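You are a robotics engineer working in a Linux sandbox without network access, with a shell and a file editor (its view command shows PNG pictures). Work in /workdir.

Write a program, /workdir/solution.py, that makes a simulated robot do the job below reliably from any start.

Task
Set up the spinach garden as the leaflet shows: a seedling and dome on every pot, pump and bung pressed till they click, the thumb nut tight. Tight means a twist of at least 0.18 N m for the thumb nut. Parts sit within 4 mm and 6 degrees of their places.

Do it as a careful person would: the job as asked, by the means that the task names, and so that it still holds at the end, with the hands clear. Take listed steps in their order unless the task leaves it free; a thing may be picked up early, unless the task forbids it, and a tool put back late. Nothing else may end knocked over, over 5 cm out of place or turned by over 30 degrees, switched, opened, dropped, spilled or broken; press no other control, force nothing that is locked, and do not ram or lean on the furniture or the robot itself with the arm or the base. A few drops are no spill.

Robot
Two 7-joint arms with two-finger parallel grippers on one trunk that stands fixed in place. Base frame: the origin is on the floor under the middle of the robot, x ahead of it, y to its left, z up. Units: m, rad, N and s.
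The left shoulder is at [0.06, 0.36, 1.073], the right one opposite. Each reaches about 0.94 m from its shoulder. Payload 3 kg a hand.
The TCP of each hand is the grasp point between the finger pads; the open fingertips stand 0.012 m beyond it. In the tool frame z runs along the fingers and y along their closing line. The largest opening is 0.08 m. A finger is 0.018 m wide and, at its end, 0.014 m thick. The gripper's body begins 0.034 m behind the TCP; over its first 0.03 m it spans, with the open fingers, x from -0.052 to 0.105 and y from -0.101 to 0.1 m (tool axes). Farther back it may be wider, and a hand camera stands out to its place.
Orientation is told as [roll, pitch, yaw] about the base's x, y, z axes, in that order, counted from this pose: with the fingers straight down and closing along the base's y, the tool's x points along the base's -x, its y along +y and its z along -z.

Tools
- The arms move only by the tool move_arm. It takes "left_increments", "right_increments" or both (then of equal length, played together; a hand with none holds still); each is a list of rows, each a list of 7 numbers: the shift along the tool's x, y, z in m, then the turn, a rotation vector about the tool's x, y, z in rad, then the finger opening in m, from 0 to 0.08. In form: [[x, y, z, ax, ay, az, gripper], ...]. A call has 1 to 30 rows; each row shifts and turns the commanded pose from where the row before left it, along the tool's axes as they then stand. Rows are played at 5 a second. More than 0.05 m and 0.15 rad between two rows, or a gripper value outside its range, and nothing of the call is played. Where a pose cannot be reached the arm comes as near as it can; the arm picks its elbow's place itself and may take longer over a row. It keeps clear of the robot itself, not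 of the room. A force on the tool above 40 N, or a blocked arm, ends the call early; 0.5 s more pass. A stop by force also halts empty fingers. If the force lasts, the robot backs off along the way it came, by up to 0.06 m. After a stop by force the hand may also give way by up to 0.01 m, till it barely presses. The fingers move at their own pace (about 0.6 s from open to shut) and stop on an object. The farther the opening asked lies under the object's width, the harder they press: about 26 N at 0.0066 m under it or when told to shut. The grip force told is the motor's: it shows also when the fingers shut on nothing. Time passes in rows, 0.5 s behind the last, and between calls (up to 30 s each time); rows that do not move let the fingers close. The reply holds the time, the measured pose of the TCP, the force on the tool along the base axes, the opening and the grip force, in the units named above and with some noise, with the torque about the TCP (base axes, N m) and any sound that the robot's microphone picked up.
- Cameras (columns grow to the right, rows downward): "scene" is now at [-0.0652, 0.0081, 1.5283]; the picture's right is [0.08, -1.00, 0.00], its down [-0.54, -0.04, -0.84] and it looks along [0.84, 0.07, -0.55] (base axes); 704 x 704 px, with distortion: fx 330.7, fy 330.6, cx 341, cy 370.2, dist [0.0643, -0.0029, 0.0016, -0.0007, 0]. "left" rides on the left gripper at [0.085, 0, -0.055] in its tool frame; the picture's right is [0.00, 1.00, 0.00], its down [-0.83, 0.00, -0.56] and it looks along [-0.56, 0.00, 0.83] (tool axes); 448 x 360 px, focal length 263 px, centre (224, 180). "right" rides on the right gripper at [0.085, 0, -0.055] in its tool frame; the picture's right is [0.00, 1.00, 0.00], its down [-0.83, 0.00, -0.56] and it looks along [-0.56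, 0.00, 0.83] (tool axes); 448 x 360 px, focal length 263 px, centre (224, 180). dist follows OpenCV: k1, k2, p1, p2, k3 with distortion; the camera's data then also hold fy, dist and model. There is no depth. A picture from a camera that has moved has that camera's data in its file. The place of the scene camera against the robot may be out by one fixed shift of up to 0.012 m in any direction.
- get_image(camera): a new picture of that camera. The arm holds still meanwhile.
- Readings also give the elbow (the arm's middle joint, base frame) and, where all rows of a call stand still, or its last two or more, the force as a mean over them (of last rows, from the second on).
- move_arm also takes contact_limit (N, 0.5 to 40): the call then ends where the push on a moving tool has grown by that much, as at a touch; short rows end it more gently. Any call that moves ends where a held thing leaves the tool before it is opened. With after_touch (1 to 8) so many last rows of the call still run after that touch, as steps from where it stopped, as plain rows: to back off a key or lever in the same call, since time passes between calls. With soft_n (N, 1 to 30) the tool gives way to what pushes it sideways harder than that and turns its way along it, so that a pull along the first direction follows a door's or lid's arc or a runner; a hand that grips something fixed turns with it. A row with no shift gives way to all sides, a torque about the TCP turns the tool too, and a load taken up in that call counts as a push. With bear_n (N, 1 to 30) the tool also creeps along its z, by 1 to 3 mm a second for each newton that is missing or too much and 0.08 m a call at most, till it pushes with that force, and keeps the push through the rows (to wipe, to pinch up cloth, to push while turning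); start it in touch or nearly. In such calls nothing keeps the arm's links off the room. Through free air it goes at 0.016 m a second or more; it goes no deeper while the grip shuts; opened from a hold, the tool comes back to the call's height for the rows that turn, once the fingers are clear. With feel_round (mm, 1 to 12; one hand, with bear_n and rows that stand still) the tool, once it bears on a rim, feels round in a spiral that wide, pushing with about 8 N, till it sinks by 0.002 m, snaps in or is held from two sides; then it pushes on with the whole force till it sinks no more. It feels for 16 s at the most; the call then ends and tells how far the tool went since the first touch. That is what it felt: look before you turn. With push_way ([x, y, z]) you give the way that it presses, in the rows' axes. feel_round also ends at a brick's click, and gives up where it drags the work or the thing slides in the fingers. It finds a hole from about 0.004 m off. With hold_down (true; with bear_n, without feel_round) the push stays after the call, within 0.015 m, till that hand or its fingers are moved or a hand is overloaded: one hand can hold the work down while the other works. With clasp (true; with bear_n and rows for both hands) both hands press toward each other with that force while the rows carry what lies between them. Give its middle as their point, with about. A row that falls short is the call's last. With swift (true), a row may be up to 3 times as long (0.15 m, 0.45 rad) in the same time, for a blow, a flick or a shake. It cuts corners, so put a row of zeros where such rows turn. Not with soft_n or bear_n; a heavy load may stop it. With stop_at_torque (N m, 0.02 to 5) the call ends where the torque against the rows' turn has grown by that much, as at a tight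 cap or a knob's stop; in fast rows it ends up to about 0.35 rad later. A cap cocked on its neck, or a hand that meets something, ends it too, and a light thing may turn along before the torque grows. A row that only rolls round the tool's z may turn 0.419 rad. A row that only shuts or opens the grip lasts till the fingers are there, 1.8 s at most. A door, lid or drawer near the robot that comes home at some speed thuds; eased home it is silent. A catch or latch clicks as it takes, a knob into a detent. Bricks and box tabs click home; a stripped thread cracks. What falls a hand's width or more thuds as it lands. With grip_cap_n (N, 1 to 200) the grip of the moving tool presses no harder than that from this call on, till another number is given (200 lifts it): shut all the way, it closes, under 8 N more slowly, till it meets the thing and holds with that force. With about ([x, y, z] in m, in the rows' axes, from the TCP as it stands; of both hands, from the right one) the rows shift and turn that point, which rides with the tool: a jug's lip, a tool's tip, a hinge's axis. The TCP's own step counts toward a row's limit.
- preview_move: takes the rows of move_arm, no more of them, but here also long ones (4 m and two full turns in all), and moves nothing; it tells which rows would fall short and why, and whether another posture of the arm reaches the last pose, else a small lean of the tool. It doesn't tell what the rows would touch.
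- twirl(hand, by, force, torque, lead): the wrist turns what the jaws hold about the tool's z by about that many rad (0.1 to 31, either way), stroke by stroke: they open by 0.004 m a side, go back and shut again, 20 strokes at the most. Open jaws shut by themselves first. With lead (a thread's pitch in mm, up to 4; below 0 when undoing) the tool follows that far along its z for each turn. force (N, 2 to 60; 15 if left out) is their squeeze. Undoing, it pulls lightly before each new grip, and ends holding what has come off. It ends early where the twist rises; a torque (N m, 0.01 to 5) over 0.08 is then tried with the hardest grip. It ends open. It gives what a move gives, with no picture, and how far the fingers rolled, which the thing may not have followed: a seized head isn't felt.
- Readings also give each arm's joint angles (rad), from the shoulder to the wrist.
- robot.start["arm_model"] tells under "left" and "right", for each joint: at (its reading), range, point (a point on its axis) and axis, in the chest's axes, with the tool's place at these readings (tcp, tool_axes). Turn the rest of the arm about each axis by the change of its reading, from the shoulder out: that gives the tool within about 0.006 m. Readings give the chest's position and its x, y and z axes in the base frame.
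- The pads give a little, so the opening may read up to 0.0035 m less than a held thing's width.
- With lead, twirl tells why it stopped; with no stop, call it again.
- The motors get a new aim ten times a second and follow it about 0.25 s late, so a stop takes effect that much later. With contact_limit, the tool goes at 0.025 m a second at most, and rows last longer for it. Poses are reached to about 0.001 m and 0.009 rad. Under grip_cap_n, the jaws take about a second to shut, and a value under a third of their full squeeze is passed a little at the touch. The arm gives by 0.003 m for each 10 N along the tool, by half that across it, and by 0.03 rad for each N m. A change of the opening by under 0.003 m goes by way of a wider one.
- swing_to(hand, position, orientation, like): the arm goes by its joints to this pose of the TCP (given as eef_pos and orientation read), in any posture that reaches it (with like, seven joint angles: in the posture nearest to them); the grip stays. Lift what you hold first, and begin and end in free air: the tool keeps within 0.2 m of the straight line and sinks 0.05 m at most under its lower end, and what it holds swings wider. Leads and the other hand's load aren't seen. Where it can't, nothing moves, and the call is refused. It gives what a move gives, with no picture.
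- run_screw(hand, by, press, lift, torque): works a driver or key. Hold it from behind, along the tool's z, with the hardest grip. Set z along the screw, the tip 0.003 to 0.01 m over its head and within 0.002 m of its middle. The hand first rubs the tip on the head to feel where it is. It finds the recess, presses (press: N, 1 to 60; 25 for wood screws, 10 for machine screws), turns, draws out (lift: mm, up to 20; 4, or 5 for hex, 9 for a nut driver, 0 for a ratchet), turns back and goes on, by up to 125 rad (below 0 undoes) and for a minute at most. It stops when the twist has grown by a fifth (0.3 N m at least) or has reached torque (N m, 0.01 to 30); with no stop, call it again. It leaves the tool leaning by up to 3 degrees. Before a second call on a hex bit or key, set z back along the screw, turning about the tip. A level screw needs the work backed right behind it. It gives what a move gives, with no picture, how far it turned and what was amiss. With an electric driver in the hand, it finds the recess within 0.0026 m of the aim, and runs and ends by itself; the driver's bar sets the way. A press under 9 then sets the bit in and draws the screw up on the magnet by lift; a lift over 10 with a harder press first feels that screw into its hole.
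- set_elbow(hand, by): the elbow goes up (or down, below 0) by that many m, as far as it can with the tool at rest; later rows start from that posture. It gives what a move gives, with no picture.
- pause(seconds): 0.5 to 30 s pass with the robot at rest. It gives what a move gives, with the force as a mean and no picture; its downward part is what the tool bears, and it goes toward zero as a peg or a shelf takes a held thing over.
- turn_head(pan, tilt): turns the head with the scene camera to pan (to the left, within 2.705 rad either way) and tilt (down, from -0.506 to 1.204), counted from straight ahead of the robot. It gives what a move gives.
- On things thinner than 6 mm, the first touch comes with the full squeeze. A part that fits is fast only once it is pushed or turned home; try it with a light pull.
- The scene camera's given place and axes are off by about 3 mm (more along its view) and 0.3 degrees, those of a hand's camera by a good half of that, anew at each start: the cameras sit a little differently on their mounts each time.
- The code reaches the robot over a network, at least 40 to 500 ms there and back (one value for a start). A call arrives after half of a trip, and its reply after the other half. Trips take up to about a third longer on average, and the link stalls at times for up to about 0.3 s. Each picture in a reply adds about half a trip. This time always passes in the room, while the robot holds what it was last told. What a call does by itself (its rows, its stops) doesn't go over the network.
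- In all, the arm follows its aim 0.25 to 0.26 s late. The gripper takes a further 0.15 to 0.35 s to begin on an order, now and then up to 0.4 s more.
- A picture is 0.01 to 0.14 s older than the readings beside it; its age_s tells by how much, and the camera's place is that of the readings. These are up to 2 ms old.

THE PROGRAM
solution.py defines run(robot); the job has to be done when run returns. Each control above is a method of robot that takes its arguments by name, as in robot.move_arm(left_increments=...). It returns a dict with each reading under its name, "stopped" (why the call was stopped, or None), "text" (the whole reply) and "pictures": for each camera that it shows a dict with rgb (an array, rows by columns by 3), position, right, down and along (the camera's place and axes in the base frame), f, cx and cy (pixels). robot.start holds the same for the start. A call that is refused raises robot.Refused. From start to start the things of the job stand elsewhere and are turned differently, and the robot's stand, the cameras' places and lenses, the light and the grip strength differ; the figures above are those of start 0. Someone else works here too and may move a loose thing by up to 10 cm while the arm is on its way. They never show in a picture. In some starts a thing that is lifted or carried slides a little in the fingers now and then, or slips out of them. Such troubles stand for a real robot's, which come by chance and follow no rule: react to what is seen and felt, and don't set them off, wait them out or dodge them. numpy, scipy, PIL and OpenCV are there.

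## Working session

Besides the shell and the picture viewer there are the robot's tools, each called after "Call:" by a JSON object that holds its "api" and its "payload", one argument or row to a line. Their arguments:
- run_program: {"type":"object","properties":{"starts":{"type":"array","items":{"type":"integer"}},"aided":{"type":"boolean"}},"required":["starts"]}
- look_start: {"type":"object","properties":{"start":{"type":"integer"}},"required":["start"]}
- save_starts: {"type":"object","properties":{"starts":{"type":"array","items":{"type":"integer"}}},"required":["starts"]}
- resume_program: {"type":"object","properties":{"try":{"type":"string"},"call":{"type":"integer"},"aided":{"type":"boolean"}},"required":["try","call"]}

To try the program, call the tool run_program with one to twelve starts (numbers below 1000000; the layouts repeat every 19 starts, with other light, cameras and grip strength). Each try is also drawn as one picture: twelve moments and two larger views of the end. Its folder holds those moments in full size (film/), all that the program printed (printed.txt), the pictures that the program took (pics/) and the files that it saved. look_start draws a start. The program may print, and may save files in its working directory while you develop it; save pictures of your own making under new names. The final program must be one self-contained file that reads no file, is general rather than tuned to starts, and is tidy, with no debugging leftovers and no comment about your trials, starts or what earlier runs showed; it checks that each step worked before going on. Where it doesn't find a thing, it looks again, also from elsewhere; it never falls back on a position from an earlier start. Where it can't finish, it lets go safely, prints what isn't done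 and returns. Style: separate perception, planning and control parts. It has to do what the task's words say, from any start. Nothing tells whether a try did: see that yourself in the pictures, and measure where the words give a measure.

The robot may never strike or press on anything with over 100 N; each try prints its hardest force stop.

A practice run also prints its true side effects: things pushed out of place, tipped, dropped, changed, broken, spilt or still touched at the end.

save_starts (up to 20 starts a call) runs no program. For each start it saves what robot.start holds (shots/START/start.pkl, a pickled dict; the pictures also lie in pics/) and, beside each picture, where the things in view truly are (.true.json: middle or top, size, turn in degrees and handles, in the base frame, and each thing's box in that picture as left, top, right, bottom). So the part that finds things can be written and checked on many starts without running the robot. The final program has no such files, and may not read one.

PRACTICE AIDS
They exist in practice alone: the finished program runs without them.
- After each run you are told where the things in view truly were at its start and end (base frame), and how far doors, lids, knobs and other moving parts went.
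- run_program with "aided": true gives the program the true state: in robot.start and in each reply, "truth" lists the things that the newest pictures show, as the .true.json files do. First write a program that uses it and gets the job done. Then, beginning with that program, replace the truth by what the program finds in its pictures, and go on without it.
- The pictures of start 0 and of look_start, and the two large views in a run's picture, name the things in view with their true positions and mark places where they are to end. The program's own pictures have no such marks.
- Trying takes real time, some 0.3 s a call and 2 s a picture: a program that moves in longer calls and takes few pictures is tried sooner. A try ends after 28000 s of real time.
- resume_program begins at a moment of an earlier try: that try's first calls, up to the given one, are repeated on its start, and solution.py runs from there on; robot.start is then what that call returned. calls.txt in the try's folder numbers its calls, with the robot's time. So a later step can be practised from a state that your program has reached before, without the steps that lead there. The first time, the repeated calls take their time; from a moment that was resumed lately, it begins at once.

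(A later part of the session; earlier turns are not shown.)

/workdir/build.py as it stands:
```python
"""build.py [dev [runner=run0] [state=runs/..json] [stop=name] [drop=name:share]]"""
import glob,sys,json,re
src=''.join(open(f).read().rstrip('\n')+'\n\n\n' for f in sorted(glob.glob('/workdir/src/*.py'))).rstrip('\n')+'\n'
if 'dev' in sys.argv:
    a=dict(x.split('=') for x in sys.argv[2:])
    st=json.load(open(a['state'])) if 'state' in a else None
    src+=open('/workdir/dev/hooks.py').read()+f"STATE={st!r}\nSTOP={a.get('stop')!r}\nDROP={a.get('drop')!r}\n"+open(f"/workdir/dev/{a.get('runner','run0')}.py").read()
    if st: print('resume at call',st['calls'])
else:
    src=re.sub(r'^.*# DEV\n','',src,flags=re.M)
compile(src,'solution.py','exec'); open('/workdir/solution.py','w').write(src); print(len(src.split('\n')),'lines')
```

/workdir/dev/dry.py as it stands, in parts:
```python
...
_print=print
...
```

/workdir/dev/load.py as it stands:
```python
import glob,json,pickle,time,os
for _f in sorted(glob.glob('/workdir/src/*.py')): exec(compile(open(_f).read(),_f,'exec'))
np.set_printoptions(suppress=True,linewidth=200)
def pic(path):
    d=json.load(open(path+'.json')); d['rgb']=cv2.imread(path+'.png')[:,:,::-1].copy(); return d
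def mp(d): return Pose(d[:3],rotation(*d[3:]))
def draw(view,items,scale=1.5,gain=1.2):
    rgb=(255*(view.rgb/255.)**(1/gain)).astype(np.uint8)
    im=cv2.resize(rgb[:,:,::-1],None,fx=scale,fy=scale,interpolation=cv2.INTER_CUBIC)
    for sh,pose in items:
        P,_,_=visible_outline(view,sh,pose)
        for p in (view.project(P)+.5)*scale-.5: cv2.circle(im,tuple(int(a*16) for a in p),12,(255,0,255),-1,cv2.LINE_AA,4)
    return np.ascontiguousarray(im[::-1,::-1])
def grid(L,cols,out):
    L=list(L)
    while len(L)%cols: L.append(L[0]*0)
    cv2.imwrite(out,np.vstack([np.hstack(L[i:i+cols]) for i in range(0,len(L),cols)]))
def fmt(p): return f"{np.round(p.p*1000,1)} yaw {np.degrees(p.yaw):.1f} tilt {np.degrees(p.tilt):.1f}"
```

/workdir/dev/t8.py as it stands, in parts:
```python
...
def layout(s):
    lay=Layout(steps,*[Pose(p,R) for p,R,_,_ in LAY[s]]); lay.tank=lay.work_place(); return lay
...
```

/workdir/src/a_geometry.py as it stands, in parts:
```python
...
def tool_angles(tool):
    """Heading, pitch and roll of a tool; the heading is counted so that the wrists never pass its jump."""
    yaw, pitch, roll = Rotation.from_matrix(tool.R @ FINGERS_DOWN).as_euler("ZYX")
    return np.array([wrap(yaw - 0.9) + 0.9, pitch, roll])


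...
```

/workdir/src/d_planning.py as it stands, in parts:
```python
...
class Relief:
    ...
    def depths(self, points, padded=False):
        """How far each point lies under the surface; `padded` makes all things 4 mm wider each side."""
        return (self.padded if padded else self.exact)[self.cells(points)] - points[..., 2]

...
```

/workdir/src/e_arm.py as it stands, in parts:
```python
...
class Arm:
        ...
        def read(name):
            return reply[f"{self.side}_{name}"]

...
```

```bash
cd /workdir; cat src/a_geometry.py | head -60; cat dev/t14.py; cat dev/sum.sh
```

```text
"""Sets up the spinach garden in the order of its leaflet.

The file has five parts: geometry, the shapes of the kit, perception (fitting
those shapes to the hand cameras' pictures), planning (grips, reach and ways)
and control (arm motions, and the job that strings them together).
Units are m, rad and N; sizes of shapes are written in mm.
"""
import contextlib
import copy
import functools
import itertools
import re

import cv2
import numpy as np
from scipy import ndimage
from scipy.spatial.transform import Rotation

MM = 0.001
QUARTER = np.pi / 2


class Trouble(Exception):
    """A step did not work out."""


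# =============================================================================
# Geometry
# =============================================================================

def rotation(x=0.0, y=0.0, z=0.0):
    """Matrix of a rotation vector."""
    return Rotation.from_rotvec([x, y, z]).as_matrix()


def rotation_vector(matrix):
    return Rotation.from_matrix(matrix).as_rotvec()


def unit(vectors):
    return vectors / np.linalg.norm(vectors, axis=-1, keepdims=True)


def wrap(angle, period=2 * np.pi):
    return (angle + period / 2) % period - period / 2


class Pose:
    """A place p and axes R; `@` chains poses or maps points."""

    def __init__(self, p=(0, 0, 0), R=None):
        self.p = np.array(p, float)
        self.R = np.eye(3) if R is None else R

    def __matmul__(self, other):
        if isinstance(other, Pose):
            return Pose(self.R @ other.p + self.p, self.R @ other.R)
        return np.asarray(other, float) @ self.R.T + self.p

    def inverse(self):
# coverage of fallen-part recovery (geometry only)
from t8 import *
import collections,warnings; warnings.simplefilter('ignore')
rng=np.random.default_rng(int(sys.argv[1])); N=int(sys.argv[2]); res=collections.Counter(); bad=[]
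names=sys.argv[3].split(",") if sys.argv[3:] and sys.argv[3] else None
def state(n,s):
    lay=layout(n)
    for o in steps[:steps.index(s)]: del lay.loose[o]; lay.fitted.append(o)
    return lay
LOW=Shape('low',[Block(170,0,200,242,30,35)])
def YARD(lay): return [(CANOPY,lay.tank)] if lay.has(POST) else [(LOW,lay.tank)]*bool(os.environ.get('LOW'))
def sample(lay,s,R):
    h=s.handling; part=lay.loose[s]; G=plan_grasp(s,part,R); grip=squared_grip(h,G.point,G.tool,part)
    seat,_=plan_seating(h,lay.tank@s.seat,grip,G.opening,R)
    way=plan_way(h.side,G.tool.moved(z=.015),seat.moved(z=h.hover)@grip.inverse(),G.opening,grip@s.shape.skin(4*MM),lay.relief(s,others=YARD(lay)),TABLE+TRAY_LEVEL+h.top+TIP+3*MM)
    P=np.array([w@grip.p for w in way]); L=np.r_[0,np.cumsum(np.linalg.norm(np.diff(P,axis=0),axis=1))]
    for _ in range(3000):
        u=rng.random()*L[-1]; p0=np.array([np.interp(u,L,P[:,k]) for k in range(3)]); H=max(0,-R.depths(p0[None])[0])
        topple=1 if s.shape in (STICK,POST) else .8 if s.shape is SEEDLING else .1 if H<.025 else .6
        kind='up' if rng.random()>topple else 'down' if s.shape in (POT,DOME,BUNG,NUT) and rng.random()<(.5 if s.shape in (BUNG,NUT) else .1) else 'lying'
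        att=np.eye(3) if kind=='up' else rotation(y=np.pi) if kind=='down' else rotation(x=QUARTER) if s.shape is PUMP and rng.random()<.5 else rotation(y=lying_tilt(s.shape))
        for _ in range(30):
            p=p0+rng.normal(0,.008+.3*H+.012*(kind!='up'),3); A=rotation(z=rng.uniform(-np.pi,np.pi) if kind!='up' else rng.normal(0,.3))@att
            pose=Pose(p-A@s.shape.middle,A).at_height(TABLE); pts=pose@s.shape.skin(3*MM); d=R.depths(pts); pose=pose.moved(z=d.max()); pts[:,2]+=d.max()
            low=pts[pts[:,2]<pts[:,2].min()+2*MM]
            if (R.depths(low)>-3*MM).mean()>.8 and min(abs(pts[:,2].min()-TABLE-k*MM) for k in (0,8,74))<1.5*MM and p[0]>.55 and R.depths(pose@s.shape.middle[None])[0]>-(pose@s.shape.middle)[2]+pts[:,2].min()-9*MM: return pose,kind
def solve(lay,s,R):
    h=s.handling; log=[]; W=lay.with_tank(lay.tank); RW=R
    def blocked(L):
        R=L.relief(s); G=plan_grasp(s,L.loose[s],R)
        return (1e6 if G is None else awkwardness(h.side,G.tool,G.opening,R)[1]),G,R
    for k in range(5):
        part=lay.loose[s]; b,G,R=blocked(lay)
        if b:
            for L in lay.roomier():
                b2,G2,R2=blocked(L)
                if b2<b/2: b,G,R,lay=b2,G2,R2,L; log.append(f"T{L.tank.p[0]:.2f}"); break
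        if G is None: return 'unreachable',log
        grip=squared_grip(h,G.point,G.tool,part); log.append(f"g{np.round(tool_angles(G.tool)[:2],1)}z{G.point[2]*1000:.0f}")
        if b:
            d=R.depths(G.tool@arm_points(h.side,G.tool,G.opening)).max(); q=np.abs(lay.tank.inverse()@part@s.shape.middle)
            R2=Relief([(sh,p) for sh,p in lay.things(s) if apart(p,lay.tank)>.125 and sh is not GARDEN or sh is BARE_TRAY]); G2=plan_grasp(s,part,R2)
            if d>=3*MM: return ('inside' if q[0]<.07 and q[1]<.12 else 'tank' if G2 and not awkwardness(h.side,G2.tool,G2.opening,R2)[1] else 'parts'),log+[f"{d*1000:.0f}mm"]
        if plan_seating(h,W.tank@s.seat,grip,G.opening,RW)[1]: return f'ok{k}',log
        try: L,pl,rest=plan_setting_down(s,G,grip,lay)
        except Trouble: return 'noroom',log
        if L is not lay: log.append(f"T{L.tank.p[0]:.2f}")
        lay=L
        log.append(f"s{np.round(tool_angles(pl@grip.inverse())[:2],1)}t{rest.tilt:.1f}@{np.round((W.tank.inverse()@rest@s.shape.middle)[:2]*100).astype(int)}"); lay.loose[s]=rest
    return 'loop',log
if __name__=='__main__':
  for i in range(N):
    c=[s for s in steps if s.shape not in (DECK,LAMP) and (not names or s.shape.name in names)]; c=c+[x for x in c if x.shape is PUMP]*3; s=c[i%len(c)]; n=int(rng.integers(19)); lay=state(n,s); R=lay.relief(s)
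    pose,kind=sample(lay,s,R)
    lay.loose[s]=pose; t=time.time(); r,log=solve(lay,s,R); res[s.shape.name,r]+=1
    print(s.shape.name.split()[-1],r,n,s.number,kind,np.round((lay.tank.inverse()@pose@s.shape.middle)*1000),round(np.arctan2(pose.R[1,2],pose.R[0,2]),1),*log,f"{time.time()-t:.0f}s",flush=True)
#!/bin/bash
# sum.sh RUNPREFIX : troubles, misses, slides per try
for d in /workdir/runs/$1*; do echo "--- $(basename $d)"; awk '/^== /{st=$0; sub(/== /,"",st); sub(/ \(after.*/,"",st)} /^missed/{c[st]++} /^TROUBLE|^FAILED|Trouble:|Error|ALL DONE|TRUE|^tight/{print substr($0,1,120) " " k} /^ *slid /{print st, r, $0, k} /^ *rest /{r=$2} /search r180/{if(st!="") h[st]++} /^ *#[0-9]/{k=$1} END{s=""; for(n in c) s=s n " x" c[n] "; "; t=""; for(n in h) t=t n " x" h[n] "; "; print "misses: " s " hunts: " t " calls " k}' $d/printed.txt | uniq; done
```

```bash
cd /workdir; cat dev/dry.py; cat dev/t21.py
```

```text
"""Kinematic dry run of the whole job: dry.py LAYOUTS SEEDS [move|drop]"""
exec(open("load.py").read())
import sys
LAY=pickle.load(open('lay.pkl','rb'))
class Fake:
    class Refused(Exception): pass
    def __init__(s,n):
        s.start=pickle.load(open(f'/workdir/shots/{n}/start.pkl','rb')); s.r=dict(s.start,left_gripper_force=30,right_gripper_force=30); s.calls=0; s.notes=[]
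    def move_arm(s,**k):
        side='left' if 'left_increments' in k else 'right'; job=s.job; arm=job.arms[side]; at=arm.aim; s.calls+=1
        rel=job.layout.relief(job.step,others=[(hand_shape(WIDE_OPEN),o.pose) for o in job.arms.values() if o is not arm]); worst=(0,); 
        where=next((f.name for f in reversed(__import__('traceback').extract_stack()) if 'f_job' in f.filename and f.name!='travel'),'')
        for row in k[side+'_increments']:
            nxt=at@Pose(row[:3],rotation(*row[3:6])); P=Posture(side,nxt)
            if P.stretch>.7165: s.note(f'REACH {where} {P.stretch:.3f} {np.round(nxt.p,3)}')
            elif not P.is_sound(.72): s.note(f'posture {where} tw{P.twist:.1f} b{P.bend:.2f} r{P.roll:.1f}')
            w=row[6] or arm.held_width or .03; pts=arm_points(side,nxt,w)
            if (nxt@pts)[:,1].min()<WALL-.02: s.note(f'WALL {where}')
            d=rel.depths(nxt@pts).max()
            if arm.held_width and job.grip and where in('carry','set_down','park') and 'contact_limit' not in k and w<.08: d=max(d,rel.depths(nxt@job.grip@job.step.shape.hull).max())
            if d>worst[0] and where not in ('move_tank',): worst=(d,nxt.p)
            at=nxt
        if worst[0]>.001 and where not in ('press_home','tighten','turn_stroke'): s.note(f'HIT {where} {worst[0]*1000:.0f}')
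        s.r[side+'_eef_pos']=at.p; s.r[side+'_orientation']=Rotation.from_matrix(at.R@FINGERS_DOWN).as_euler('xyz')
        if row[6]: s.r[side+'_gripper_width']=row[6]
        s.r[side+'_elbow']=SHOULDERS[side]; return s.r
    def note(s,t):
        t=f"{s.job.step.name if s.job.step else '-'}: {t}"
        if not s.notes or s.notes[-1].split()[:4]!=t.split()[:4]: s.notes.append(t)
class V:
    def __init__(s,t): s.tool=t
Arm.look=lambda a: V(a.pose)
def _grasp(a,w,squeeze=0): a.opening=0.; a.held_width=a.width=w; a.robot.r[a.side+'_gripper_width']=w
Arm.grasp=_grasp
_desc=Arm.descend
def _d(a,*legs,limit=3.):
    if limit==2: _desc(a,(legs[-1][0]+.025,.01)); return True
    return _desc(a,*[(h,.01) for h,_ in legs])
Arm.descend=_d
def _ph(job,step,floor): a=job.arms[step.handling.side]; _desc(a,(floor,.02)); a.clicked=True; return True
Job.press_home=_ph
def _ts(job,arm):
    arm.roll(heading(arm.pose)-NUT_STROKE[1],.15); job.n=getattr(job,'n',0)+1; return job.n>1
Job.turn_stroke=_ts; Job.square_lamp=lambda j,a:None
Imprint=lambda *a: None; Job.check_grip=lambda *a: False; Job.update_tank=lambda *a,**k: 0.; Job.sits=lambda *a: True
Job.find_lamp=lambda *a: Sighting(Pose()); Job.pot_offset=lambda *a: np.zeros(3)
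TRUE={}
def locate(view,shape,guess,covers=()):
    t=TRUE.get('p'); return Sighting(guess,1,1) if t is None else Sighting(guess,0,1)
locate_astray=lambda v,o,shape,pose,c: locate(v,shape,pose)
def _hunt(job,step):
    last=job.layout.loose[step]; arm=job.arms[step.handling.side]
    v=[job.overview(arm,(last.p+(job.last_held or last).p)/2,y) for y in (0.,QUARTER,-1.2)[:TRUE['views']]]
    job.layout.loose[step]=TRUE.pop('p'); job.overviews=v
Job.hunt=_hunt
_print=print
def print(*a):
    if a[0]=='TROUBLE': R.notes.append(' '.join(map(str,a)))
def moved(job,step,rng):
    lay=job.layout; rel=lay.relief(step)
    for _ in range(300):
        a=rng.uniform(0,6.3); p=lay.loose[step].moved(*rng.uniform(.045,.095)*np.array([np.cos(a),np.sin(a)])); pts=p@step.shape.skin(4*MM)
        d=rel.depths(pts,True)
        if d.max()<MM and np.abs(rel.depths(pts[pts[:,2]<pts[:,2].min()+MM])).mean()<(6*MM if step.shape is DECK else MM) and pts[:,0].min()>TABLE_FRONT: return p
_complete=Job.complete
def _c(job,step):
    TRUE.clear()
    if MODE=='move' and rng.random()<.35 and step.shape not in (POST,STICK,SEEDLING): TRUE.update(p=moved(job,step,rng),views=rng.choice([1,1,3]))
    return _complete(job,step)
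Job.complete=_c
lo,_,hi=sys.argv[1].partition('-'); MODE=(sys.argv+[''])[3]
for n in range(int(lo),int(hi or lo)+1):
  for seed in range(int(sys.argv[2])):
    rng=np.random.default_rng(seed*100+n); R=Fake(n); job=R.job=Job(R); t=time.time()
    job.survey=lambda: setattr(job,'layout',Layout(job.steps,*[Pose(p,r) for p,r,_,_ in LAY[n]]))
    try: job.work()
    except Trouble as e: R.notes.append(f'STOP {job.step.name} {e}')
    _print(n,seed,R.calls,f'{time.time()-t:.0f}s','; '.join(R.notes)[:700],flush=True)
# routes of all parts
import sys; sys.argv=['x','1','1']
from t14 import *
im=np.full((760,1000,3),255,np.uint8)
def px(p): return (int((0.45-p[1])*1000),int((1.05-p[0])*1000))
n=int(os.environ.get('N',16))
lay=layout(n)
R=lay.relief()
xs=np.arange(760); ys=np.arange(1000)
P=np.dstack(np.meshgrid(1.05-xs/1000,0.45-ys/1000,indexing='ij')+(np.zeros((760,1000)),)) if 0 else np.stack([*np.meshgrid(1.05-xs/1000,0.45-ys/1000,indexing='ij'),np.zeros((760,1000))],-1)
R=state(n,steps[2]).relief()
im[:]=(255-np.clip((R.depths(P)-TABLE)*1800,0,200))[...,None].astype(np.uint8)
col={PUMP:(0,0,0),STICK:(0,0,255),BUNG:(0,140,255),POT:(255,0,0),SEEDLING:(0,160,0),DOME:(200,200,0),POST:(200,0,200),NUT:(90,90,160)}
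for s in steps:
    if s.shape not in col: continue
    lay=state(n,s); R=lay.relief(s)
    h=s.handling; part=lay.loose[s]; G=plan_grasp(s,part,R); grip=squared_grip(h,G.point,G.tool,part)
    seat,_=plan_seating(h,lay.tank@s.seat,grip,G.opening,R)
    way=plan_way(h.side,G.tool.moved(z=.015),seat.moved(z=h.hover)@grip.inverse(),G.opening,grip@s.shape.skin(4*MM),lay.relief(s,others=YARD(lay)),TABLE+TRAY_LEVEL+h.top+TIP+3*MM)
    Q=[w@grip.p for w in way]
    for a,b in zip(Q,Q[1:]): cv2.line(im,px(a),px(b),col[s.shape],2)
    print(s.name,[int(round((q[2]-TABLE)*1000)) for q in Q])
cv2.imwrite('../tmp/a.png',im[100:560,200:])
```

```bash
cd /workdir; sed -n 60,130p src/a_geometry.py; cat src/b_shapes.py
```

```text
    def inverse(self):
        return Pose(-self.R.T @ self.p, self.R.T)

    def moved(self, x=0.0, y=0.0, z=0.0):
        return Pose(self.p + [x, y, z], self.R)

    def at_height(self, z):
        return Pose([self.p[0], self.p[1], z], self.R)

    def nudged(self, step, frame):
        """Shifted by step[:3] and turned by step[3:] in the frame's axes, about its origin."""
        turn = rotation(*(frame.R @ step[3:]))
        return Pose(frame.p + turn @ (self.p - frame.p) + frame.R @ step[:3], turn @ self.R)

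    @property
    def yaw(self):
        return float(np.arctan2(self.R[1, 0] - self.R[0, 1], self.R[0, 0] + self.R[1, 1]))

    @property
    def tilt(self):
        return float(np.arccos(np.clip(self.R[2, 2], -1, 1)))


def upright(x=0.0, y=0.0, z=0.0, yaw=0.0):
    return Pose([x, y, z], rotation(z=yaw))


def turn_between(a, b):
    return float(np.linalg.norm(rotation_vector(a.R.T @ b.R)))


def apart(a, b):
    """Level distance between two poses."""
    return float(np.hypot(*(a.p - b.p)[:2]))


FINGERS_DOWN = np.diag([-1.0, 1.0, -1.0])


def tool_pose(p, yaw=0.0, lean=0.0):
    """Tool at p with the fingers down, then leaning ahead and turned about the vertical."""
    return Pose(p, rotation(z=yaw) @ rotation(y=-lean) @ FINGERS_DOWN)


def tool_angles(tool):
    """Heading, pitch and roll of a tool; the heading is counted so that the wrists never pass its jump."""
    yaw, pitch, roll = Rotation.from_matrix(tool.R @ FINGERS_DOWN).as_euler("ZYX")
    return np.array([wrap(yaw - 0.9) + 0.9, pitch, roll])


def heading(tool):
    return float(tool_angles(tool)[0])


def turn_stations(start, goal):
    """Angles through which a tool turns, and how far it has turned at each.

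    It leans but little while it swings far round, or the wrist might get straight on the way.
    """
    first, last = tool_angles(start), tool_angles(goal)
    most = np.array([np.inf, 0.3, 0.3]) if abs(last[0] - first[0]) > 0.8 else np.inf
    stations = np.array([first, np.clip(first, -most, most), np.clip(last, -most, most), last])
    return stations, np.r_[0, np.cumsum(np.linalg.norm(np.diff(stations, axis=0), axis=1))]


def turning(start, goal, share):
    """The tool's axes a share of the way through a turn."""
    stations, turned = turn_stations(start, goal)
    angles = [np.interp(share * turned[-1], turned, column) for column in stations.T]
    return Rotation.from_euler("ZYX", angles).as_matrix() @ FINGERS_DOWN
# =============================================================================
# Shapes of the kit
# Each has its origin in the middle of its underside, x to its back, z up.
# =============================================================================

def line_samples(a, b, spacing=2 * MM, most=30):
    """Points along a straight edge, and its direction at each."""
    a, b = np.asarray(a, float), np.asarray(b, float)
    length = np.linalg.norm(b - a)
    count = int(np.clip(length / spacing, 3, most))
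    share = (np.arange(count) + 0.8) / (count + 0.6)
    return a + share[:, None] * (b - a), np.tile((b - a) / length, (count, 1))


class Block:
    """A box, or a box-shaped hole. `edges` names the crisp ones: top, bottom, sides."""

    def __init__(self, x, y, depth, width, low, high, edges="", hole=False):
        self.middle = np.array([x, y, (low + high) / 2]) * MM
        self.half = np.array([depth, width, high - low]) * MM / 2
        self.heights = np.array([low, high]) * MM
        self.edges, self.hole = edges, hole

    def contains(self, points, margin):
        return (np.abs(points - self.middle) < self.half - margin).all(-1)

    def samples(self, edges, eye):
        corners = [(1, 1), (1, -1), (-1, -1), (-1, 1), (1, 1)]
        ends = []
        for a, b in zip(corners, corners[1:]):
            ends += [((*a, 1), (*b, 1))] * ("t" in edges)
            ends += [((*a, -1), (*b, -1))] * ("b" in edges)
            ends += [((*a, -1), (*a, 1))] * ("s" in edges)
        return [line_samples(self.middle + self.half * a, self.middle + self.half * b) for a, b in ends]


class Round:
    """An upright cylinder or cone, or such a hole."""

    def __init__(self, x, y, r_low, r_high, low, high, edges="", hole=False):
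        self.axis = np.array([x, y]) * MM
        self.radii = np.array([r_low, r_high]) * MM
        self.heights = np.array([low, high]) * MM
        self.edges, self.hole = edges, hole

    def radius(self, z):
        (r0, r1), (z0, z1) = self.radii, self.heights
        return r0 + (z - z0) * (r1 - r0) / (z1 - z0)

    def contains(self, points, margin):
        z = points[..., 2]
        off = np.hypot(points[..., 0] - self.axis[0], points[..., 1] - self.axis[1])
        return (z > self.heights[0] + margin) & (z < self.heights[1] - margin) & (off < self.radius(z) - margin)

    def samples(self, edges, eye):
        found = []
        for name, r, z in zip("bt", self.radii, self.heights):
            if name in edges:
                a = np.linspace(0, 2 * np.pi, int(np.clip(np.pi * r / MM, 16, 48)), endpoint=False)
                points = np.c_[self.axis + r * np.c_[np.cos(a), np.sin(a)], np.full(len(a), z)]
                found.append((points, np.c_[-np.sin(a), np.cos(a), 0 * a]))
        if "s" in edges:
            dx, dy = eye[:2] - self.axis
            spread = np.arccos(np.clip(self.radius(eye[2]) / max(np.hypot(dx, dy), MM), -1, 1))
            for a in np.arctan2(dy, dx) + np.array([spread, -spread]):
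                out = np.array([np.cos(a), np.sin(a)])
                found.append(line_samples(*[(*(self.axis + r * out), z) for r, z in zip(self.radii, self.heights)]))
        return found


class Shape:
    """Solids and holes, laid on each other in order; the edges of `inner` pieces show through its walls."""

    SIGHT_STEPS = np.r_[np.arange(0.8, 12, 0.8), np.arange(12, 130, 2.5)] * MM

    def __init__(self, name, pieces, colour=None, spots=(), is_round=False, inner=()):
        self.name, self.pieces, self.is_round, self.inner = name, pieces, is_round, inner
        self.colour, self.spots = colour, np.array(spots, float).reshape(-1, 3) * MM
        self.hull = np.vstack([points for piece in pieces if not piece.hole
                               for points, _ in piece.samples("tbs", np.array([1.0, 0, 0]))])
        self.middle = (self.hull.min(0) + self.hull.max(0)) / 2
        self.radius = float(np.linalg.norm(self.hull - self.middle, axis=1).max())

    def fills(self, points, margin):
        solid = np.zeros(points.shape[:-1], bool)
        for piece in self.pieces:
            if piece.hole:
                solid &= ~piece.contains(points, -abs(margin))
            else:
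                solid |= piece.contains(points, margin)
        return solid

    @functools.cache
    def skin(self, spacing):
        """Points all over the surface."""
        axes = [np.linspace(low, high, int((high - low) / spacing) + 2) for low, high in zip(self.hull.min(0), self.hull.max(0))]
        axes[2] = np.union1d(axes[2], [piece.heights for piece in self.pieces])
        grid = np.stack(np.meshgrid(*axes, indexing="ij"), -1)
        solid = self.fills(grid, -1e-6)
        return grid[solid & ~ndimage.binary_erosion(solid)]

    def hides(self, points, eye):
        """Which points this shape covers from the eye (all in the shape's frame)."""
        sight = unit(eye - points)
        return self.fills(points[:, None] + sight[:, None] * self.SIGHT_STEPS[:, None], 0.2 * MM).any(1)

    def outline(self, eye):
        """Edge points seen from the eye, and the edges' directions there."""
        found = [edge for piece in self.pieces for edge in piece.samples(piece.edges, eye)]
        points, directions = (np.vstack(column) for column in zip(*found))
        seen = ~self.hides(points, eye)
        found = [(points[seen], directions[seen])] + [edge for piece in self.inner for edge in piece.samples(piece.edges, eye)]
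        return [np.vstack(column) for column in zip(*found)]


def ring(radius, z, count=8):
    return [(radius * np.cos(a), radius * np.sin(a), z) for a in np.linspace(0, 2 * np.pi, count, endpoint=False)]


POT_HOLES = [(20, y) for y in (84, 28, -28, -84)]
STICK_HOLE, BUNG_HOLE, DECK_HANDLE = (-38, 75), (-38, -75), (-38, 0)
CRADLE, SOCKET, LAMP_HOLE = (-36, 0), (87, 0), (68, 0)
RIM_HEIGHT, LEDGE_HEIGHT, DECK_TOP = 76, 66, 74

TANK_PIECES = [
    Block(0, 0, 144, 242, 0, RIM_HEIGHT, "ts"), Block(0, 0, 136.2, 234.2, LEDGE_HEIGHT, RIM_HEIGHT, "t", hole=True),
    Block(0, 0, 127, 225, 8, LEDGE_HEIGHT, hole=True),
    Block(*SOCKET, 30.2, 30.2, 0, RIM_HEIGHT, "t"), Block(*SOCKET, 18.7, 18.7, 20, RIM_HEIGHT, "t", hole=True)]
TANK = Shape("tank", TANK_PIECES + [
    Block(*CRADLE, 37.4, 47.3, 8, 16, "t"), Block(*CRADLE, 31.7, 41.7, 8, 16, hole=True)],
    "pale", [(x, y, RIM_HEIGHT) for x in (-70, 70) for y in (-90, -30, 30, 90)])


def deck_pieces(z, edges):
    holes = [(*hole, 17) for hole in POT_HOLES] + [(*STICK_HOLE, 5.5), (*BUNG_HOLE, 12.6)]
    return ([Block(0, 0, 134, 232.2, z, z + 8, edges)]
            + [Round(x, y, r, r, z, z + 8, "t", hole=True) for x, y, r in holes]
            + [Block(*DECK_HANDLE, 11.4, 43, z + 8, z + 27.7)])


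DECK_SPOTS = [(x, y) for x in (-58, -12, 55) for y in (-104, -52, 0, 52, 104)]
DECK = Shape("deck", deck_pieces(0, "t"), "green", [(*spot, 8) for spot in DECK_SPOTS])
GARDEN = Shape("tank with its deck", TANK_PIECES + deck_pieces(LEDGE_HEIGHT, ""), "green",
               [(*spot, DECK_TOP) for spot in DECK_SPOTS])
LAMP = Shape("lamp", [
    Block(0, 0, 65.2, 200.3, 2, 16, "t"), Block(58.2, 0, 51.2, 32.1, 0, 18, "ts"),
    Block(*LAMP_HOLE, 12.6, 12.6, 0, 18, "t", hole=True)],
    "pale", [(x, y, 16) for x in (-15, 15) for y in (-70, -25, 25, 70)])
NOZZLE = Shape("nozzle", [Round(0, 0, 4.9, 4.9, 29.8, 43.5, "ts")], "blue", ring(3, 37, 4) + ring(3, 41, 4))
PUMP = Shape("pump", [Block(0, 0, 29.2, 39.2, 0, 29.8, "tbs"), *NOZZLE.pieces],
             "black", [(x, y, 29.6) for x in (-10, 10) for y in (-14, 14)])
PUMP_BULK = Shape("pump's body with a margin", [Block(0, 0, 33, 43, -2, 31.8)])
BUNG = Shape("bung", [Round(0, 0, 10.3, 12, 0, 1.5, "b"), Round(0, 0, 12, 12, 1.5, 7.8, "tbs"),
                      Round(0, 0, 16.7, 16.7, 7.8, 19.1, "tbs")],
             "blue", ring(9, 19), is_round=True)
STICK = Shape("level stick", [Round(0, 0, 4.7, 4.7, 0, 50.5, "bs"), Round(0, 0, 9.2, 9.2, 50.5, 63, "tbs")],
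              "red", ring(4, 60), is_round=True)
POT = Shape("pot", [Round(0, 0, 14.4, 15.9, 0, 32.2, "bs"), Round(0, 0, 23.4, 23.4, 32.2, 35.1, "tb"),
                    Round(0, 0, 17.2, 17.2, 35.1, 45, "ts"), Round(0, 0, 13.3, 13.3, 3, 45, "t", hole=True)],
            "black", ring(15, 45), is_round=True)
SEEDLING = Shape("seedling", [Round(0, 0, 8.7, 10.9, 0.7, 5, "b"), Round(0, 0, 10.9, 12, 5, 51, "ts")],
                 "brown", ring(0, 42, 1) + ring(5, 40, 4), is_round=True)
LEAVES = Shape("leaves", [Round(0, 0, 15, 15, 56, 66)])
DOME = Shape("dome", [Round(0, 0, 22.2, 21.8, 0, 44, "bs"), Round(0, 0, 21.8, 16.1, 44, 50, "ts")],
             "pale", ring(9, 50), is_round=True, inner=[Round(0, 0, 19.1, 19.1, 0, 44, "b")])
POST = Shape("post", [Block(0, 0, 17.5, 17.5, 0, 175.4, "tbs"), Block(0, 0, 11.7, 11.7, 175.4, 191.7, "ts"),
                      Round(0, 0, 3, 3, 191.7, 204.5, "s")])
NUT = Shape("thumb nut", [Round(0, 0, 7, 7, 0, 3.5), Round(0, 0, 14.4, 14.4, 3.5, 16, "tbs"),
                          Round(0, 0, 2.8, 2.8, 0, 16, "t", hole=True)], "black", ring(8, 16), is_round=True)
STANDS_ON_ITS_HEAD = (POT, DOME, BUNG, NUT)

# The kit's tray: where it holds its parts, from the middle of the row of pots.
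TRAY_COLUMNS = (102, 34, -34, -102)
TRAY_PLACES = {
    POT: [(0, y) for y in TRAY_COLUMNS], SEEDLING: [(67, y) for y in TRAY_COLUMNS],
    DOME: [(135.2, y) for y in TRAY_COLUMNS], PUMP: [(203.2, -102)], NUT: [(203.2, -34)],
    BUNG: [(203.2, 34)], STICK: [(203.2, 102)], POST: [(270.4, 0)]}
TRAY = Shape("tray", [piece for y in TRAY_COLUMNS for piece in (
    Round(0, y, 23.4, 23.4, 32.2, 35.1, "t"), Round(0, y, 17.2, 17.2, 35.1, 45),
    Round(67, y, 15.4, 15.4, 0, 16, "ts"), Round(67, y, 11.2, 12, 16, 51, "s"),
    Round(135.2, y, 22.1, 22.1, 0, 44, "bs"))] + [
    Block(203.2, -102, 29.2, 39.2, 0, 29.6, "t"), Round(203.2, -34, 14.4, 14.4, 3.5, 16, "t"),
    Round(203.2, 34, 16.7, 16.7, 7.8, 19.1, "t"), Round(203.2, 102, 9.2, 9.2, 50.5, 63, "tbs"),
    Block(270.4, 0, 26.7, 26.7, 0, 34.3, "ts")], "black", [(0, y, 40) for y in TRAY_COLUMNS])

BARE_TRAY = Shape("bare tray", [
    Block(135.5, 0, 339, 274, -8, 0), *[Round(67, y, 15.4, 15.4, 0, 16) for y in TRAY_COLUMNS],
    Round(203.2, 102, 10, 10, 0, 25), Block(270.4, 0, 26.7, 26.7, 0, 34.3)])
TANK_BULK = Shape("room that the tank takes", [Block(0, 0, 144, 242, -10, 250), Block(*SOCKET, 30.2, 30.2, -10, 250)])
CANOPY = Shape("room round the standing post, which loads are lifted over", [Block(110, 0, 360, 260, 220, 230)])
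MAT = Shape("mat", [Block(84, 0, 339, 280, -16, -8), *[Block(0, y, 110, 8, -8, 0) for y in (-42, 42)]])

# The room: the height of the table, the x of its front edge, and the y that the hand must keep to the wall.
TABLE, TABLE_FRONT, WALL = 0.74, 0.535, -0.565
# Heights over the table at which the kit is laid out.
TRAY_LEVEL, DECK_LEVEL, LAMP_LEVEL = 8 * MM, 16 * MM, 8 * MM


@functools.cache
def hand_shape(opening, spare=0):
    """The gripper with its camera in the tool frame; all but the fingers wider by `spare` mm each side."""
    half = opening / MM / 2
    fingers = [Block(0, side * (half + out), depth, width, low, high) for side in (-1, 1)
               for out, depth, width, low, high in ((7, 18, 14, -7, 12), (14, 20, 20, -20, -7), (22, 20, 22, -34, -20))]
    body = [Block(x, 0, depth + 2 * spare, width + 2 * spare, low, high) for x, depth, width, low, high in (
        (0, 44, 204, -150, -34), (-41, 24, 38, -84, -44), (88, 36, 32, -82, -44), (50, 60, 16, -95, -62))]
    return Shape("hand", fingers + body + [Round(0, 0, 46, 46, -150, -100), Round(0, 0, 55, 55, -250, -150)])


def hand_points(opening, spare=0):
    return hand_shape(round(opening, 3), spare).skin(4 * MM)


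# A joint of the wrist about its middle, with room for the play of the elbow.
KNUCKLE = 0.08 * np.vstack([ring(np.sin(a), -np.cos(a), 24) for a in np.linspace(0.15, 2.4, 10)])
```

```bash
cd /workdir/dev; cat > dry2.py <<'E'
import sys
src=open('dry.py').read()
src=src.replace("if d>worst[0] and where not in ('move_tank',): worst=(d,nxt.p)","""if d>worst[0] and where not in ('move_tank',):
                worst=(d,nxt.p); dd=rel.depths(nxt@pts); 
                if d>.002: _print(job.step.name,where,'tool',np.round(nxt.p,3),np.round(tool_angles(nxt),2),'pt',np.round((nxt@pts)[dd.argmax()],3),'intool',np.round(pts[dd.argmax()],3),'n',(dd>0).sum(),'part',np.round(job.layout.loose[job.step].p,3),'tank',np.round(job.layout.tank.p,3),'tray',np.round(job.layout.tray.p,3))""")
exec(src)
E
(timeout 280 python3 dry2.py 13 1 move > ../tmp/d1.txt 2>&1 & timeout 280 python3 dry2.py 15 1 move > ../tmp/d2.txt 2>&1; wait); cat ../tmp/d1.txt ../tmp/d2.txt | cut -c1-260
```

```text
bung take_hold tool [ 0.905 -0.197  0.905] [-0.19 -0.45  0.  ] pt [ 0.889 -0.278  0.943] intool [-0.016 -0.082 -0.034] n 5 part [ 0.905 -0.197  0.748] tank [0.65  0.012 0.74 ] tray [ 0.62  -0.275  0.748]
bung take_hold tool [ 0.905 -0.197  0.896] [-0.19 -0.45  0.  ] pt [ 0.889 -0.278  0.933] intool [-0.016 -0.082 -0.034] n 15 part [ 0.905 -0.197  0.748] tank [0.65  0.012 0.74 ] tray [ 0.62  -0.275  0.748]
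bung take_hold tool [ 0.905 -0.197  0.886] [-0.19 -0.45  0.  ] pt [ 0.889 -0.278  0.924] intool [-0.016 -0.082 -0.034] n 32 part [ 0.905 -0.197  0.748] tank [0.65  0.012 0.74 ] tray [ 0.62  -0.275  0.748]
bung take_hold tool [ 0.905 -0.197  0.876] [-0.19 -0.45  0.  ] pt [ 0.889 -0.278  0.914] intool [-0.016 -0.082 -0.034] n 44 part [ 0.905 -0.197  0.748] tank [0.65  0.012 0.74 ] tray [ 0.62  -0.275  0.748]
bung take_hold tool [ 0.905 -0.197  0.867] [-0.19 -0.45  0.  ] pt [ 0.889 -0.278  0.904] intool [-0.016 -0.082 -0.034] n 52 part [ 0.905 -0.197  0.748] tank [0.65  0.012 0.74 ] tray [ 0.62  -0.275  0.748]
bung take_hold tool [ 0.905 -0.197  0.857] [-0.19 -0.45  0.  ] pt [ 0.889 -0.278  0.895] intool [-0.016 -0.082 -0.034] n 68 part [ 0.905 -0.197  0.748] tank [0.65  0.012 0.74 ] tray [ 0.62  -0.275  0.748]
bung take_hold tool [ 0.905 -0.197  0.847] [-0.19 -0.45  0.  ] pt [ 0.889 -0.278  0.885] intool [-0.016 -0.082 -0.034] n 68 part [ 0.905 -0.197  0.748] tank [0.65  0.012 0.74 ] tray [ 0.62  -0.275  0.748]
bung take_hold tool [ 0.905 -0.197  0.838] [-0.19 -0.45  0.  ] pt [ 0.889 -0.278  0.875] intool [-0.016 -0.082 -0.034] n 68 part [ 0.905 -0.197  0.748] tank [0.65  0.012 0.74 ] tray [ 0.62  -0.275  0.748]
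bung take_hold tool [ 0.905 -0.197  0.828] [-0.19 -0.45  0.  ] pt [ 0.889 -0.278  0.865] intool [-0.016 -0.082 -0.034] n 68 part [ 0.905 -0.197  0.748] tank [0.65  0.012 0.74 ] tray [ 0.62  -0.275  0.748]
bung take_hold tool [ 0.905 -0.197  0.818] [-0.19 -0.45  0.  ] pt [ 0.889 -0.278  0.856] intool [-0.016 -0.082 -0.034] n 68 part [ 0.905 -0.197  0.748] tank [0.65  0.012 0.74 ] tray [ 0.62  -0.275  0.748]
bung take_hold tool [ 0.905 -0.197  0.809] [-0.19 -0.45  0.  ] pt [ 0.889 -0.278  0.846] intool [-0.016 -0.082 -0.034] n 68 part [ 0.905 -0.197  0.748] tank [0.65  0.012 0.74 ] tray [ 0.62  -0.275  0.748]
bung take_hold tool [ 0.905 -0.197  0.799] [-0.19 -0.45  0.  ] pt [ 0.889 -0.278  0.836] intool [-0.016 -0.082 -0.034] n 68 part [ 0.905 -0.197  0.748] tank [0.65  0.012 0.74 ] tray [ 0.62  -0.275  0.748]
bung take_hold tool [ 0.905 -0.197  0.789] [-0.19 -0.45  0.  ] pt [ 0.889 -0.278  0.827] intool [-0.016 -0.082 -0.034] n 68 part [ 0.905 -0.197  0.748] tank [0.65  0.012 0.74 ] tray [ 0.62  -0.275  0.748]
bung take_hold tool [ 0.905 -0.197  0.78 ] [-0.19 -0.45  0.  ] pt [ 0.889 -0.278  0.817] intool [-0.016 -0.082 -0.034] n 68 part [ 0.905 -0.197  0.748] tank [0.65  0.012 0.74 ] tray [ 0.62  -0.275  0.748]
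bung take_hold tool [ 0.905 -0.197  0.77 ] [-0.19 -0.45  0.  ] pt [ 0.889 -0.278  0.807] intool [-0.016 -0.082 -0.034] n 68 part [ 0.905 -0.197  0.748] tank [0.65  0.012 0.74 ] tray [ 0.62  -0.275  0.748]
bung fit_part tool [ 0.905 -0.197  0.778] [-0.19 -0.45  0.  ] pt [ 0.889 -0.278  0.815] intool [-0.016 -0.082 -0.034] n 68 part [ 0.905 -0.197  0.748] tank [0.65  0.012 0.74 ] tray [ 0.62  -0.275  0.748]
bung set_down tool [ 0.905 -0.197  0.821] [-0.19 -0.45  0.  ] pt [ 0.889 -0.278  0.859] intool [-0.016 -0.082 -0.034] n 68 part [ 0.905 -0.197  0.748] tank [0.65  0.012 0.74 ] tray [ 0.62  -0.275  0.748]
13 0 274 66s bung: HIT take_hold 145; bung: HIT fit_part 138; bung: HIT set_down 94
bung take_hold tool [ 0.897 -0.217  0.897] [ 0.78 -0.45  0.  ] pt [ 0.877 -0.258  0.942] intool [ 0.02  -0.016 -0.059] n 9 part [ 0.897 -0.217  0.748] tank [0.635 0.027 0.74 ] tray [ 0.605 -0.259  0.748]
bung take_hold tool [ 0.897 -0.217  0.887] [ 0.78 -0.45  0.  ] pt [ 0.877 -0.258  0.932] intool [ 0.02  -0.016 -0.059] n 26 part [ 0.897 -0.217  0.748] tank [0.635 0.027 0.74 ] tray [ 0.605 -0.259  0.748]
bung take_hold tool [ 0.897 -0.217  0.877] [ 0.78 -0.45  0.  ] pt [ 0.877 -0.258  0.922] intool [ 0.02  -0.016 -0.059] n 40 part [ 0.897 -0.217  0.748] tank [0.635 0.027 0.74 ] tray [ 0.605 -0.259  0.748]
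bung take_hold tool [ 0.897 -0.217  0.868] [ 0.78 -0.45  0.  ] pt [ 0.877 -0.258  0.913] intool [ 0.02  -0.016 -0.059] n 50 part [ 0.897 -0.217  0.748] tank [0.635 0.027 0.74 ] tray [ 0.605 -0.259  0.748]
bung take_hold tool [ 0.897 -0.217  0.858] [ 0.78 -0.45  0.  ] pt [ 0.877 -0.258  0.903] intool [ 0.02  -0.016 -0.059] n 58 part [ 0.897 -0.217  0.748] tank [0.635 0.027 0.74 ] tray [ 0.605 -0.259  0.748]
bung take_hold tool [ 0.897 -0.217  0.848] [ 0.78 -0.45  0.  ] pt [ 0.877 -0.258  0.893] intool [ 0.02  -0.016 -0.059] n 70 part [ 0.897 -0.217  0.748] tank [0.635 0.027 0.74 ] tray [ 0.605 -0.259  0.748]
bung take_hold tool [ 0.897 -0.217  0.838] [ 0.78 -0.45  0.  ] pt [ 0.877 -0.258  0.883] intool [ 0.02  -0.016 -0.059] n 72 part [ 0.897 -0.217  0.748] tank [0.635 0.027 0.74 ] tray [ 0.605 -0.259  0.748]
bung take_hold tool [ 0.897 -0.217  0.829] [ 0.78 -0.45  0.  ] pt [ 0.877 -0.258  0.874] intool [ 0.02  -0.016 -0.059] n 72 part [ 0.897 -0.217  0.748] tank [0.635 0.027 0.74 ] tray [ 0.605 -0.259  0.748]
bung take_hold tool [ 0.897 -0.217  0.819] [ 0.78 -0.45  0.  ] pt [ 0.877 -0.258  0.864] intool [ 0.02  -0.016 -0.059] n 72 part [ 0.897 -0.217  0.748] tank [0.635 0.027 0.74 ] tray [ 0.605 -0.259  0.748]
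bung take_hold tool [ 0.897 -0.217  0.809] [ 0.78 -0.45  0.  ] pt [ 0.877 -0.258  0.854] intool [ 0.02  -0.016 -0.059] n 72 part [ 0.897 -0.217  0.748] tank [0.635 0.027 0.74 ] tray [ 0.605 -0.259  0.748]
bung take_hold tool [ 0.897 -0.217  0.799] [ 0.78 -0.45  0.  ] pt [ 0.877 -0.258  0.844] intool [ 0.02  -0.016 -0.059] n 72 part [ 0.897 -0.217  0.748] tank [0.635 0.027 0.74 ] tray [ 0.605 -0.259  0.748]
bung take_hold tool [ 0.897 -0.217  0.79 ] [ 0.78 -0.45  0.  ] pt [ 0.877 -0.258  0.835] intool [ 0.02  -0.016 -0.059] n 72 part [ 0.897 -0.217  0.748] tank [0.635 0.027 0.74 ] tray [ 0.605 -0.259  0.748]
bung take_hold tool [ 0.897 -0.217  0.78 ] [ 0.78 -0.45  0.  ] pt [ 0.877 -0.258  0.825] intool [ 0.02  -0.016 -0.059] n 72 part [ 0.897 -0.217  0.748] tank [0.635 0.027 0.74 ] tray [ 0.605 -0.259  0.748]
bung take_hold tool [ 0.897 -0.217  0.77 ] [ 0.78 -0.45  0.  ] pt [ 0.877 -0.258  0.815] intool [ 0.02  -0.016 -0.059] n 78 part [ 0.897 -0.217  0.748] tank [0.635 0.027 0.74 ] tray [ 0.605 -0.259  0.748]
bung fit_part tool [ 0.897 -0.217  0.777] [ 0.78 -0.45  0.  ] pt [ 0.877 -0.258  0.823] intool [ 0.02  -0.016 -0.059] n 72 part [ 0.897 -0.217  0.748] tank [0.635 0.027 0.74 ] tray [ 0.605 -0.259  0.748]
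bung set_down tool [ 0.897 -0.217  0.818] [ 0.78 -0.45  0.  ] pt [ 0.877 -0.258  0.863] intool [ 0.02  -0.016 -0.059] n 72 part [ 0.897 -0.217  0.748] tank [0.635 0.027 0.74 ] tray [ 0.605 -0.259  0.748]
15 0 273 66s bung: HIT take_hold 137; bung: HIT fit_part 130; bung: HIT set_down 89
```

```bash
cd /workdir; python3 build.py dev && python3 -c "import runpy;runpy.run_path('solution.py')" && grep -n "^DROP\|^STOP\|^STATE" solution.py; wc -l solution.py
```

```text
2145 lines
2090:STATE=None
2091:STOP=None
2092:DROP=None
2144 solution.py
```

Call:
{"api": "run_program", "payload": {
  "starts": [138,139,140,141,142,143,144,145,146,147,148,149]
}}

```text
start 138: the program ran to its end; ended at 778 s after 427 calls; force stops 0; side effects: none; picture: runs/048_start138/film.png
truly, at the start (base frame, m): garden tank middle [0.856, 0.009, 0.778], turned -93.0 degrees; planting deck middle [0.678, 0.343, 0.77], turned -90.0 degrees; net pot middle [0.618, -0.174, 0.77], turned -93.0 degrees; spinach seedling middle [0.685, -0.178, 0.781], turned -93.0 degrees; seedling dome middle [0.753, -0.182, 0.773], turned -93.0 degrees; net pot middle [0.614, -0.242, 0.77], turned -93.0 degrees; spinach seedling middle [0.681, -0.246, 0.781], turned -93.0 degrees; seedling dome middle [0.749, -0.25, 0.773], turned -93.0 degrees; net pot middle [0.61, -0.31, 0.77], turned -93.0 degrees; spinach seedling middle [0.677, -0.314, 0.781], turned -93.0 degrees; seedling dome middle [0.745, -0.318, 0.773], turned -93.0 degrees; net pot middle [0.606, -0.378, 0.77], turned -93.0 degrees; spinach seedling middle [0.673, -0.382, 0.781], turned -93.0 degrees; seedling dome middle [0.741, -0.386, 0.773], turned -93.0 degrees; level stick middle [0.821, -0.186, 0.781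], turned -93.0 degrees; lamp post middle [0.882, -0.292, 0.85], turned -93.0 degrees
truly, at the end (base frame, m): garden tank middle [0.661, 0.009, 0.778], turned -91.0 degrees; planting deck middle [0.646, 0.01, 0.82], turned -91.0 degrees; net pot middle [0.668, 0.094, 0.804], turned -91.0 degrees; spinach seedling middle [0.668, 0.094, 0.819], turned -91.0 degrees; seedling dome middle [0.668, 0.094, 0.842], turned -91.0 degrees; net pot middle [0.667, 0.037, 0.804], turned -92.0 degrees; spinach seedling middle [0.667, 0.038, 0.819], turned -91.0 degrees; seedling dome middle [0.668, 0.037, 0.842], turned -92.0 degrees; net pot middle [0.667, -0.018, 0.804], turned -91.0 degrees; spinach seedling middle [0.666, -0.017, 0.819], turned -92.0 degrees; seedling dome middle [0.666, -0.018, 0.842], turned -91.0 degrees; net pot middle [0.665, -0.075, 0.804], turned -91.0 degrees; spinach seedling middle [0.666, -0.074, 0.819], turned -91.0 degrees; seedling dome middle [0.666, -0.075, 0.842], turned -91.0 degrees; level stick middle [0.61, 0.085, 0.797], turned -91.0 degrees; lamp post middle [0.732, 0.007, 0.868], turned -91.0 degrees
01, -0.03] w79.9/0.0 ey-0.30 q[0.0, 0.8, -0.1] 
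  #426 t776.0 r 5  p[649.1, -183.9, 1040.4] o[0.002, -0.085, 1.126] F[0.4, 0.2, -0.6] M[0.01, 0.0, 0.01] w79.9/0.1 ey-0.32 q[0.1, 1.0, -0.9] 
  #427 t778.1 r 7  p[671.3, -261.6, 1030.1] o[0.004, 0.0, 1.568] F[-0.19, -0.24, 0.08] M[-0.01, 0.0, 0.0] w79.9/0.1 ey-0.33 q[0.0, 1.0, -1.4] 
ALL DONE
The garden is set up.
====================================================================================================================================================================================================================================================================================================================================================================================================================================================================================================================================================================================================================================================================================================================================================================================================================================================================================================================================================================================================================================================================================================================================================================================================================================================================================================================================================================================================================================================================================================================================================================================================================================================================================================================================================================================================================================================================================================================================================================================================================================================================================================================================================================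================
tight 0.0 0.22 #405; ALL DONE #427

start 139: the program ran to its end; ended at 762 s after 435 calls; force stops 0; side effects: none; picture: runs/048_start139/film.png
truly, at the start (base frame, m): garden tank middle [0.85, 0.014, 0.778], turned -86.0 degrees; planting deck middle [0.686, 0.343, 0.77], turned -99.0 degrees; net pot middle [0.62, -0.173, 0.77], turned -90.0 degrees; spinach seedling middle [0.687, -0.173, 0.781], turned -90.0 degrees; seedling dome middle [0.755, -0.173, 0.773], turned -90.0 degrees; net pot middle [0.62, -0.241, 0.77], turned -90.0 degrees; spinach seedling middle [0.687, -0.241, 0.781], turned -90.0 degrees; seedling dome middle [0.755, -0.241, 0.773], turned -90.0 degrees; net pot middle [0.62, -0.309, 0.77], turned -90.0 degrees; spinach seedling middle [0.687, -0.309, 0.781], turned -90.0 degrees; seedling dome middle [0.755, -0.309, 0.773], turned -90.0 degrees; net pot middle [0.62, -0.377, 0.77], turned -90.0 degrees; spinach seedling middle [0.687, -0.377, 0.781], turned -90.0 degrees; seedling dome middle [0.755, -0.377, 0.773], turned -90.0 degrees; level stick middle [0.823, -0.173, 0.781], turned -90.0 degrees; lamp post middle [0.89, -0.275, 0.85], turned -90.0 degrees
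truly, at the end (base frame, m): garden tank middle [0.668, 0.01, 0.778], turned -92.0 degrees; planting deck middle [0.653, 0.01, 0.82], turned -92.0 degrees; net pot middle [0.676, 0.093, 0.804], turned -93.0 degrees; spinach seedling middle [0.677, 0.094, 0.819], turned -92.0 degrees; seedling dome middle [0.676, 0.094, 0.842], turned -92.0 degrees; net pot middle [0.674, 0.038, 0.804], turned -91.0 degrees; spinach seedling middle [0.674, 0.038, 0.819], turned -93.0 degrees; seedling dome middle [0.674, 0.038, 0.842], turned -92.0 degrees; net pot middle [0.672, -0.018, 0.804], turned -92.0 degrees; spinach seedling middle [0.672, -0.018, 0.819], turned -92.0 degrees; seedling dome middle [0.672, -0.018, 0.842], turned -92.0 degrees; net pot middle [0.67, -0.074, 0.804], turned -92.0 degrees; spinach seedling middle [0.67, -0.073, 0.819], turned -92.0 degrees; seedling dome middle [0.671, -0.074, 0.842], turned -92.0 degrees; level stick middle [0.618, 0.086, 0.797], turned -92.0 degrees; lamp post middle [0.739, 0.007, 0.868], turned -92.0 degrees
, -0.02] w80.0/0.1 ey-0.30 q[0.1, 0.8, -0.2] 
  #434 t760.1 r 5  p[659.3, -180.5, 1042.6] o[0.005, -0.091, 1.128] F[-0.1, -0.9, 0.0] M[0.03, 0.0, 0.0] w80.0/0.0 ey-0.32 q[0.1, 1.0, -0.9] 
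  #435 t762.1 r 7  p[679.9, -258.3, 1029.5] o[0.005, 0.002, 1.571] F[0.23, 0.07, -0.02] M[0.0, -0.01, 0.02] w80.0/0.0 ey-0.33 q[0.0, 1.1, -1.4] 
ALL DONE
The garden is set up.
====================================================================================================================================================================================================================================================================================================================================================================================================================================================================================================================================================================================================================================================================================================================================================================================================================================================================================================================================================================================================================================================================================================================================================================================================================================================================================================================================================================================================================================================================================================================================================================================================================================================================================================================================================================================================================================================================================================================================================================================================================================================================================================================================================================================
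tight 0.0 0.27 #418; ALL DONE #435

start 140: the program ran to its end; ended at 745 s after 427 calls; force stops 0; side effects: none; picture: runs/048_start140/film.png
truly, at the start (base frame, m): garden tank middle [0.819, 0.01, 0.778], turned -109.0 degrees; planting deck middle [0.683, 0.333, 0.77], turned -88.0 degrees; net pot middle [0.615, -0.204, 0.77], turned -89.0 degrees; spinach seedling middle [0.682, -0.203, 0.781], turned -89.0 degrees; seedling dome middle [0.75, -0.202, 0.773], turned -89.0 degrees; net pot middle [0.616, -0.272, 0.77], turned -89.0 degrees; spinach seedling middle [0.683, -0.271, 0.781], turned -89.0 degrees; seedling dome middle [0.751, -0.27, 0.773], turned -89.0 degrees; net pot middle [0.617, -0.34, 0.77], turned -89.0 degrees; spinach seedling middle [0.684, -0.339, 0.781], turned -89.0 degrees; seedling dome middle [0.752, -0.338, 0.773], turned -89.0 degrees; net pot middle [0.618, -0.408, 0.77], turned -89.0 degrees; spinach seedling middle [0.685, -0.407, 0.781], turned -89.0 degrees; seedling dome middle [0.753, -0.406, 0.773], turned -89.0 degrees; level stick middle [0.818, -0.201, 0.781], turned -89.0 degrees; lamp post middle [0.887, -0.303, 0.85], turned -89.0 degrees
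truly, at the end (base frame, m): garden tank middle [0.664, -0.002, 0.778], turned -90.0 degrees; planting deck middle [0.65, -0.001, 0.82], turned -90.0 degrees; net pot middle [0.669, 0.083, 0.804], turned -89.0 degrees; spinach seedling middle [0.668, 0.083, 0.819], turned -89.0 degrees; seedling dome middle [0.669, 0.082, 0.842], turned -89.0 degrees; net pot middle [0.67, 0.028, 0.804], turned -90.0 degrees; spinach seedling middle [0.671, 0.028, 0.819], turned -90.0 degrees; seedling dome middle [0.67, 0.026, 0.842], turned -90.0 degrees; net pot middle [0.671, -0.028, 0.804], turned -89.0 degrees; spinach seedling middle [0.671, -0.027, 0.819], turned -90.0 degrees; seedling dome middle [0.671, -0.027, 0.842], turned -89.0 degrees; net pot middle [0.671, -0.085, 0.804], turned -89.0 degrees; spinach seedling middle [0.671, -0.084, 0.819], turned -90.0 degrees; seedling dome middle [0.671, -0.085, 0.842], turned -73.0 degrees; level stick middle [0.611, 0.074, 0.797], turned -89.0 degrees; lamp post middle [0.735, -0.002, 0.868], turned -90.0 degrees
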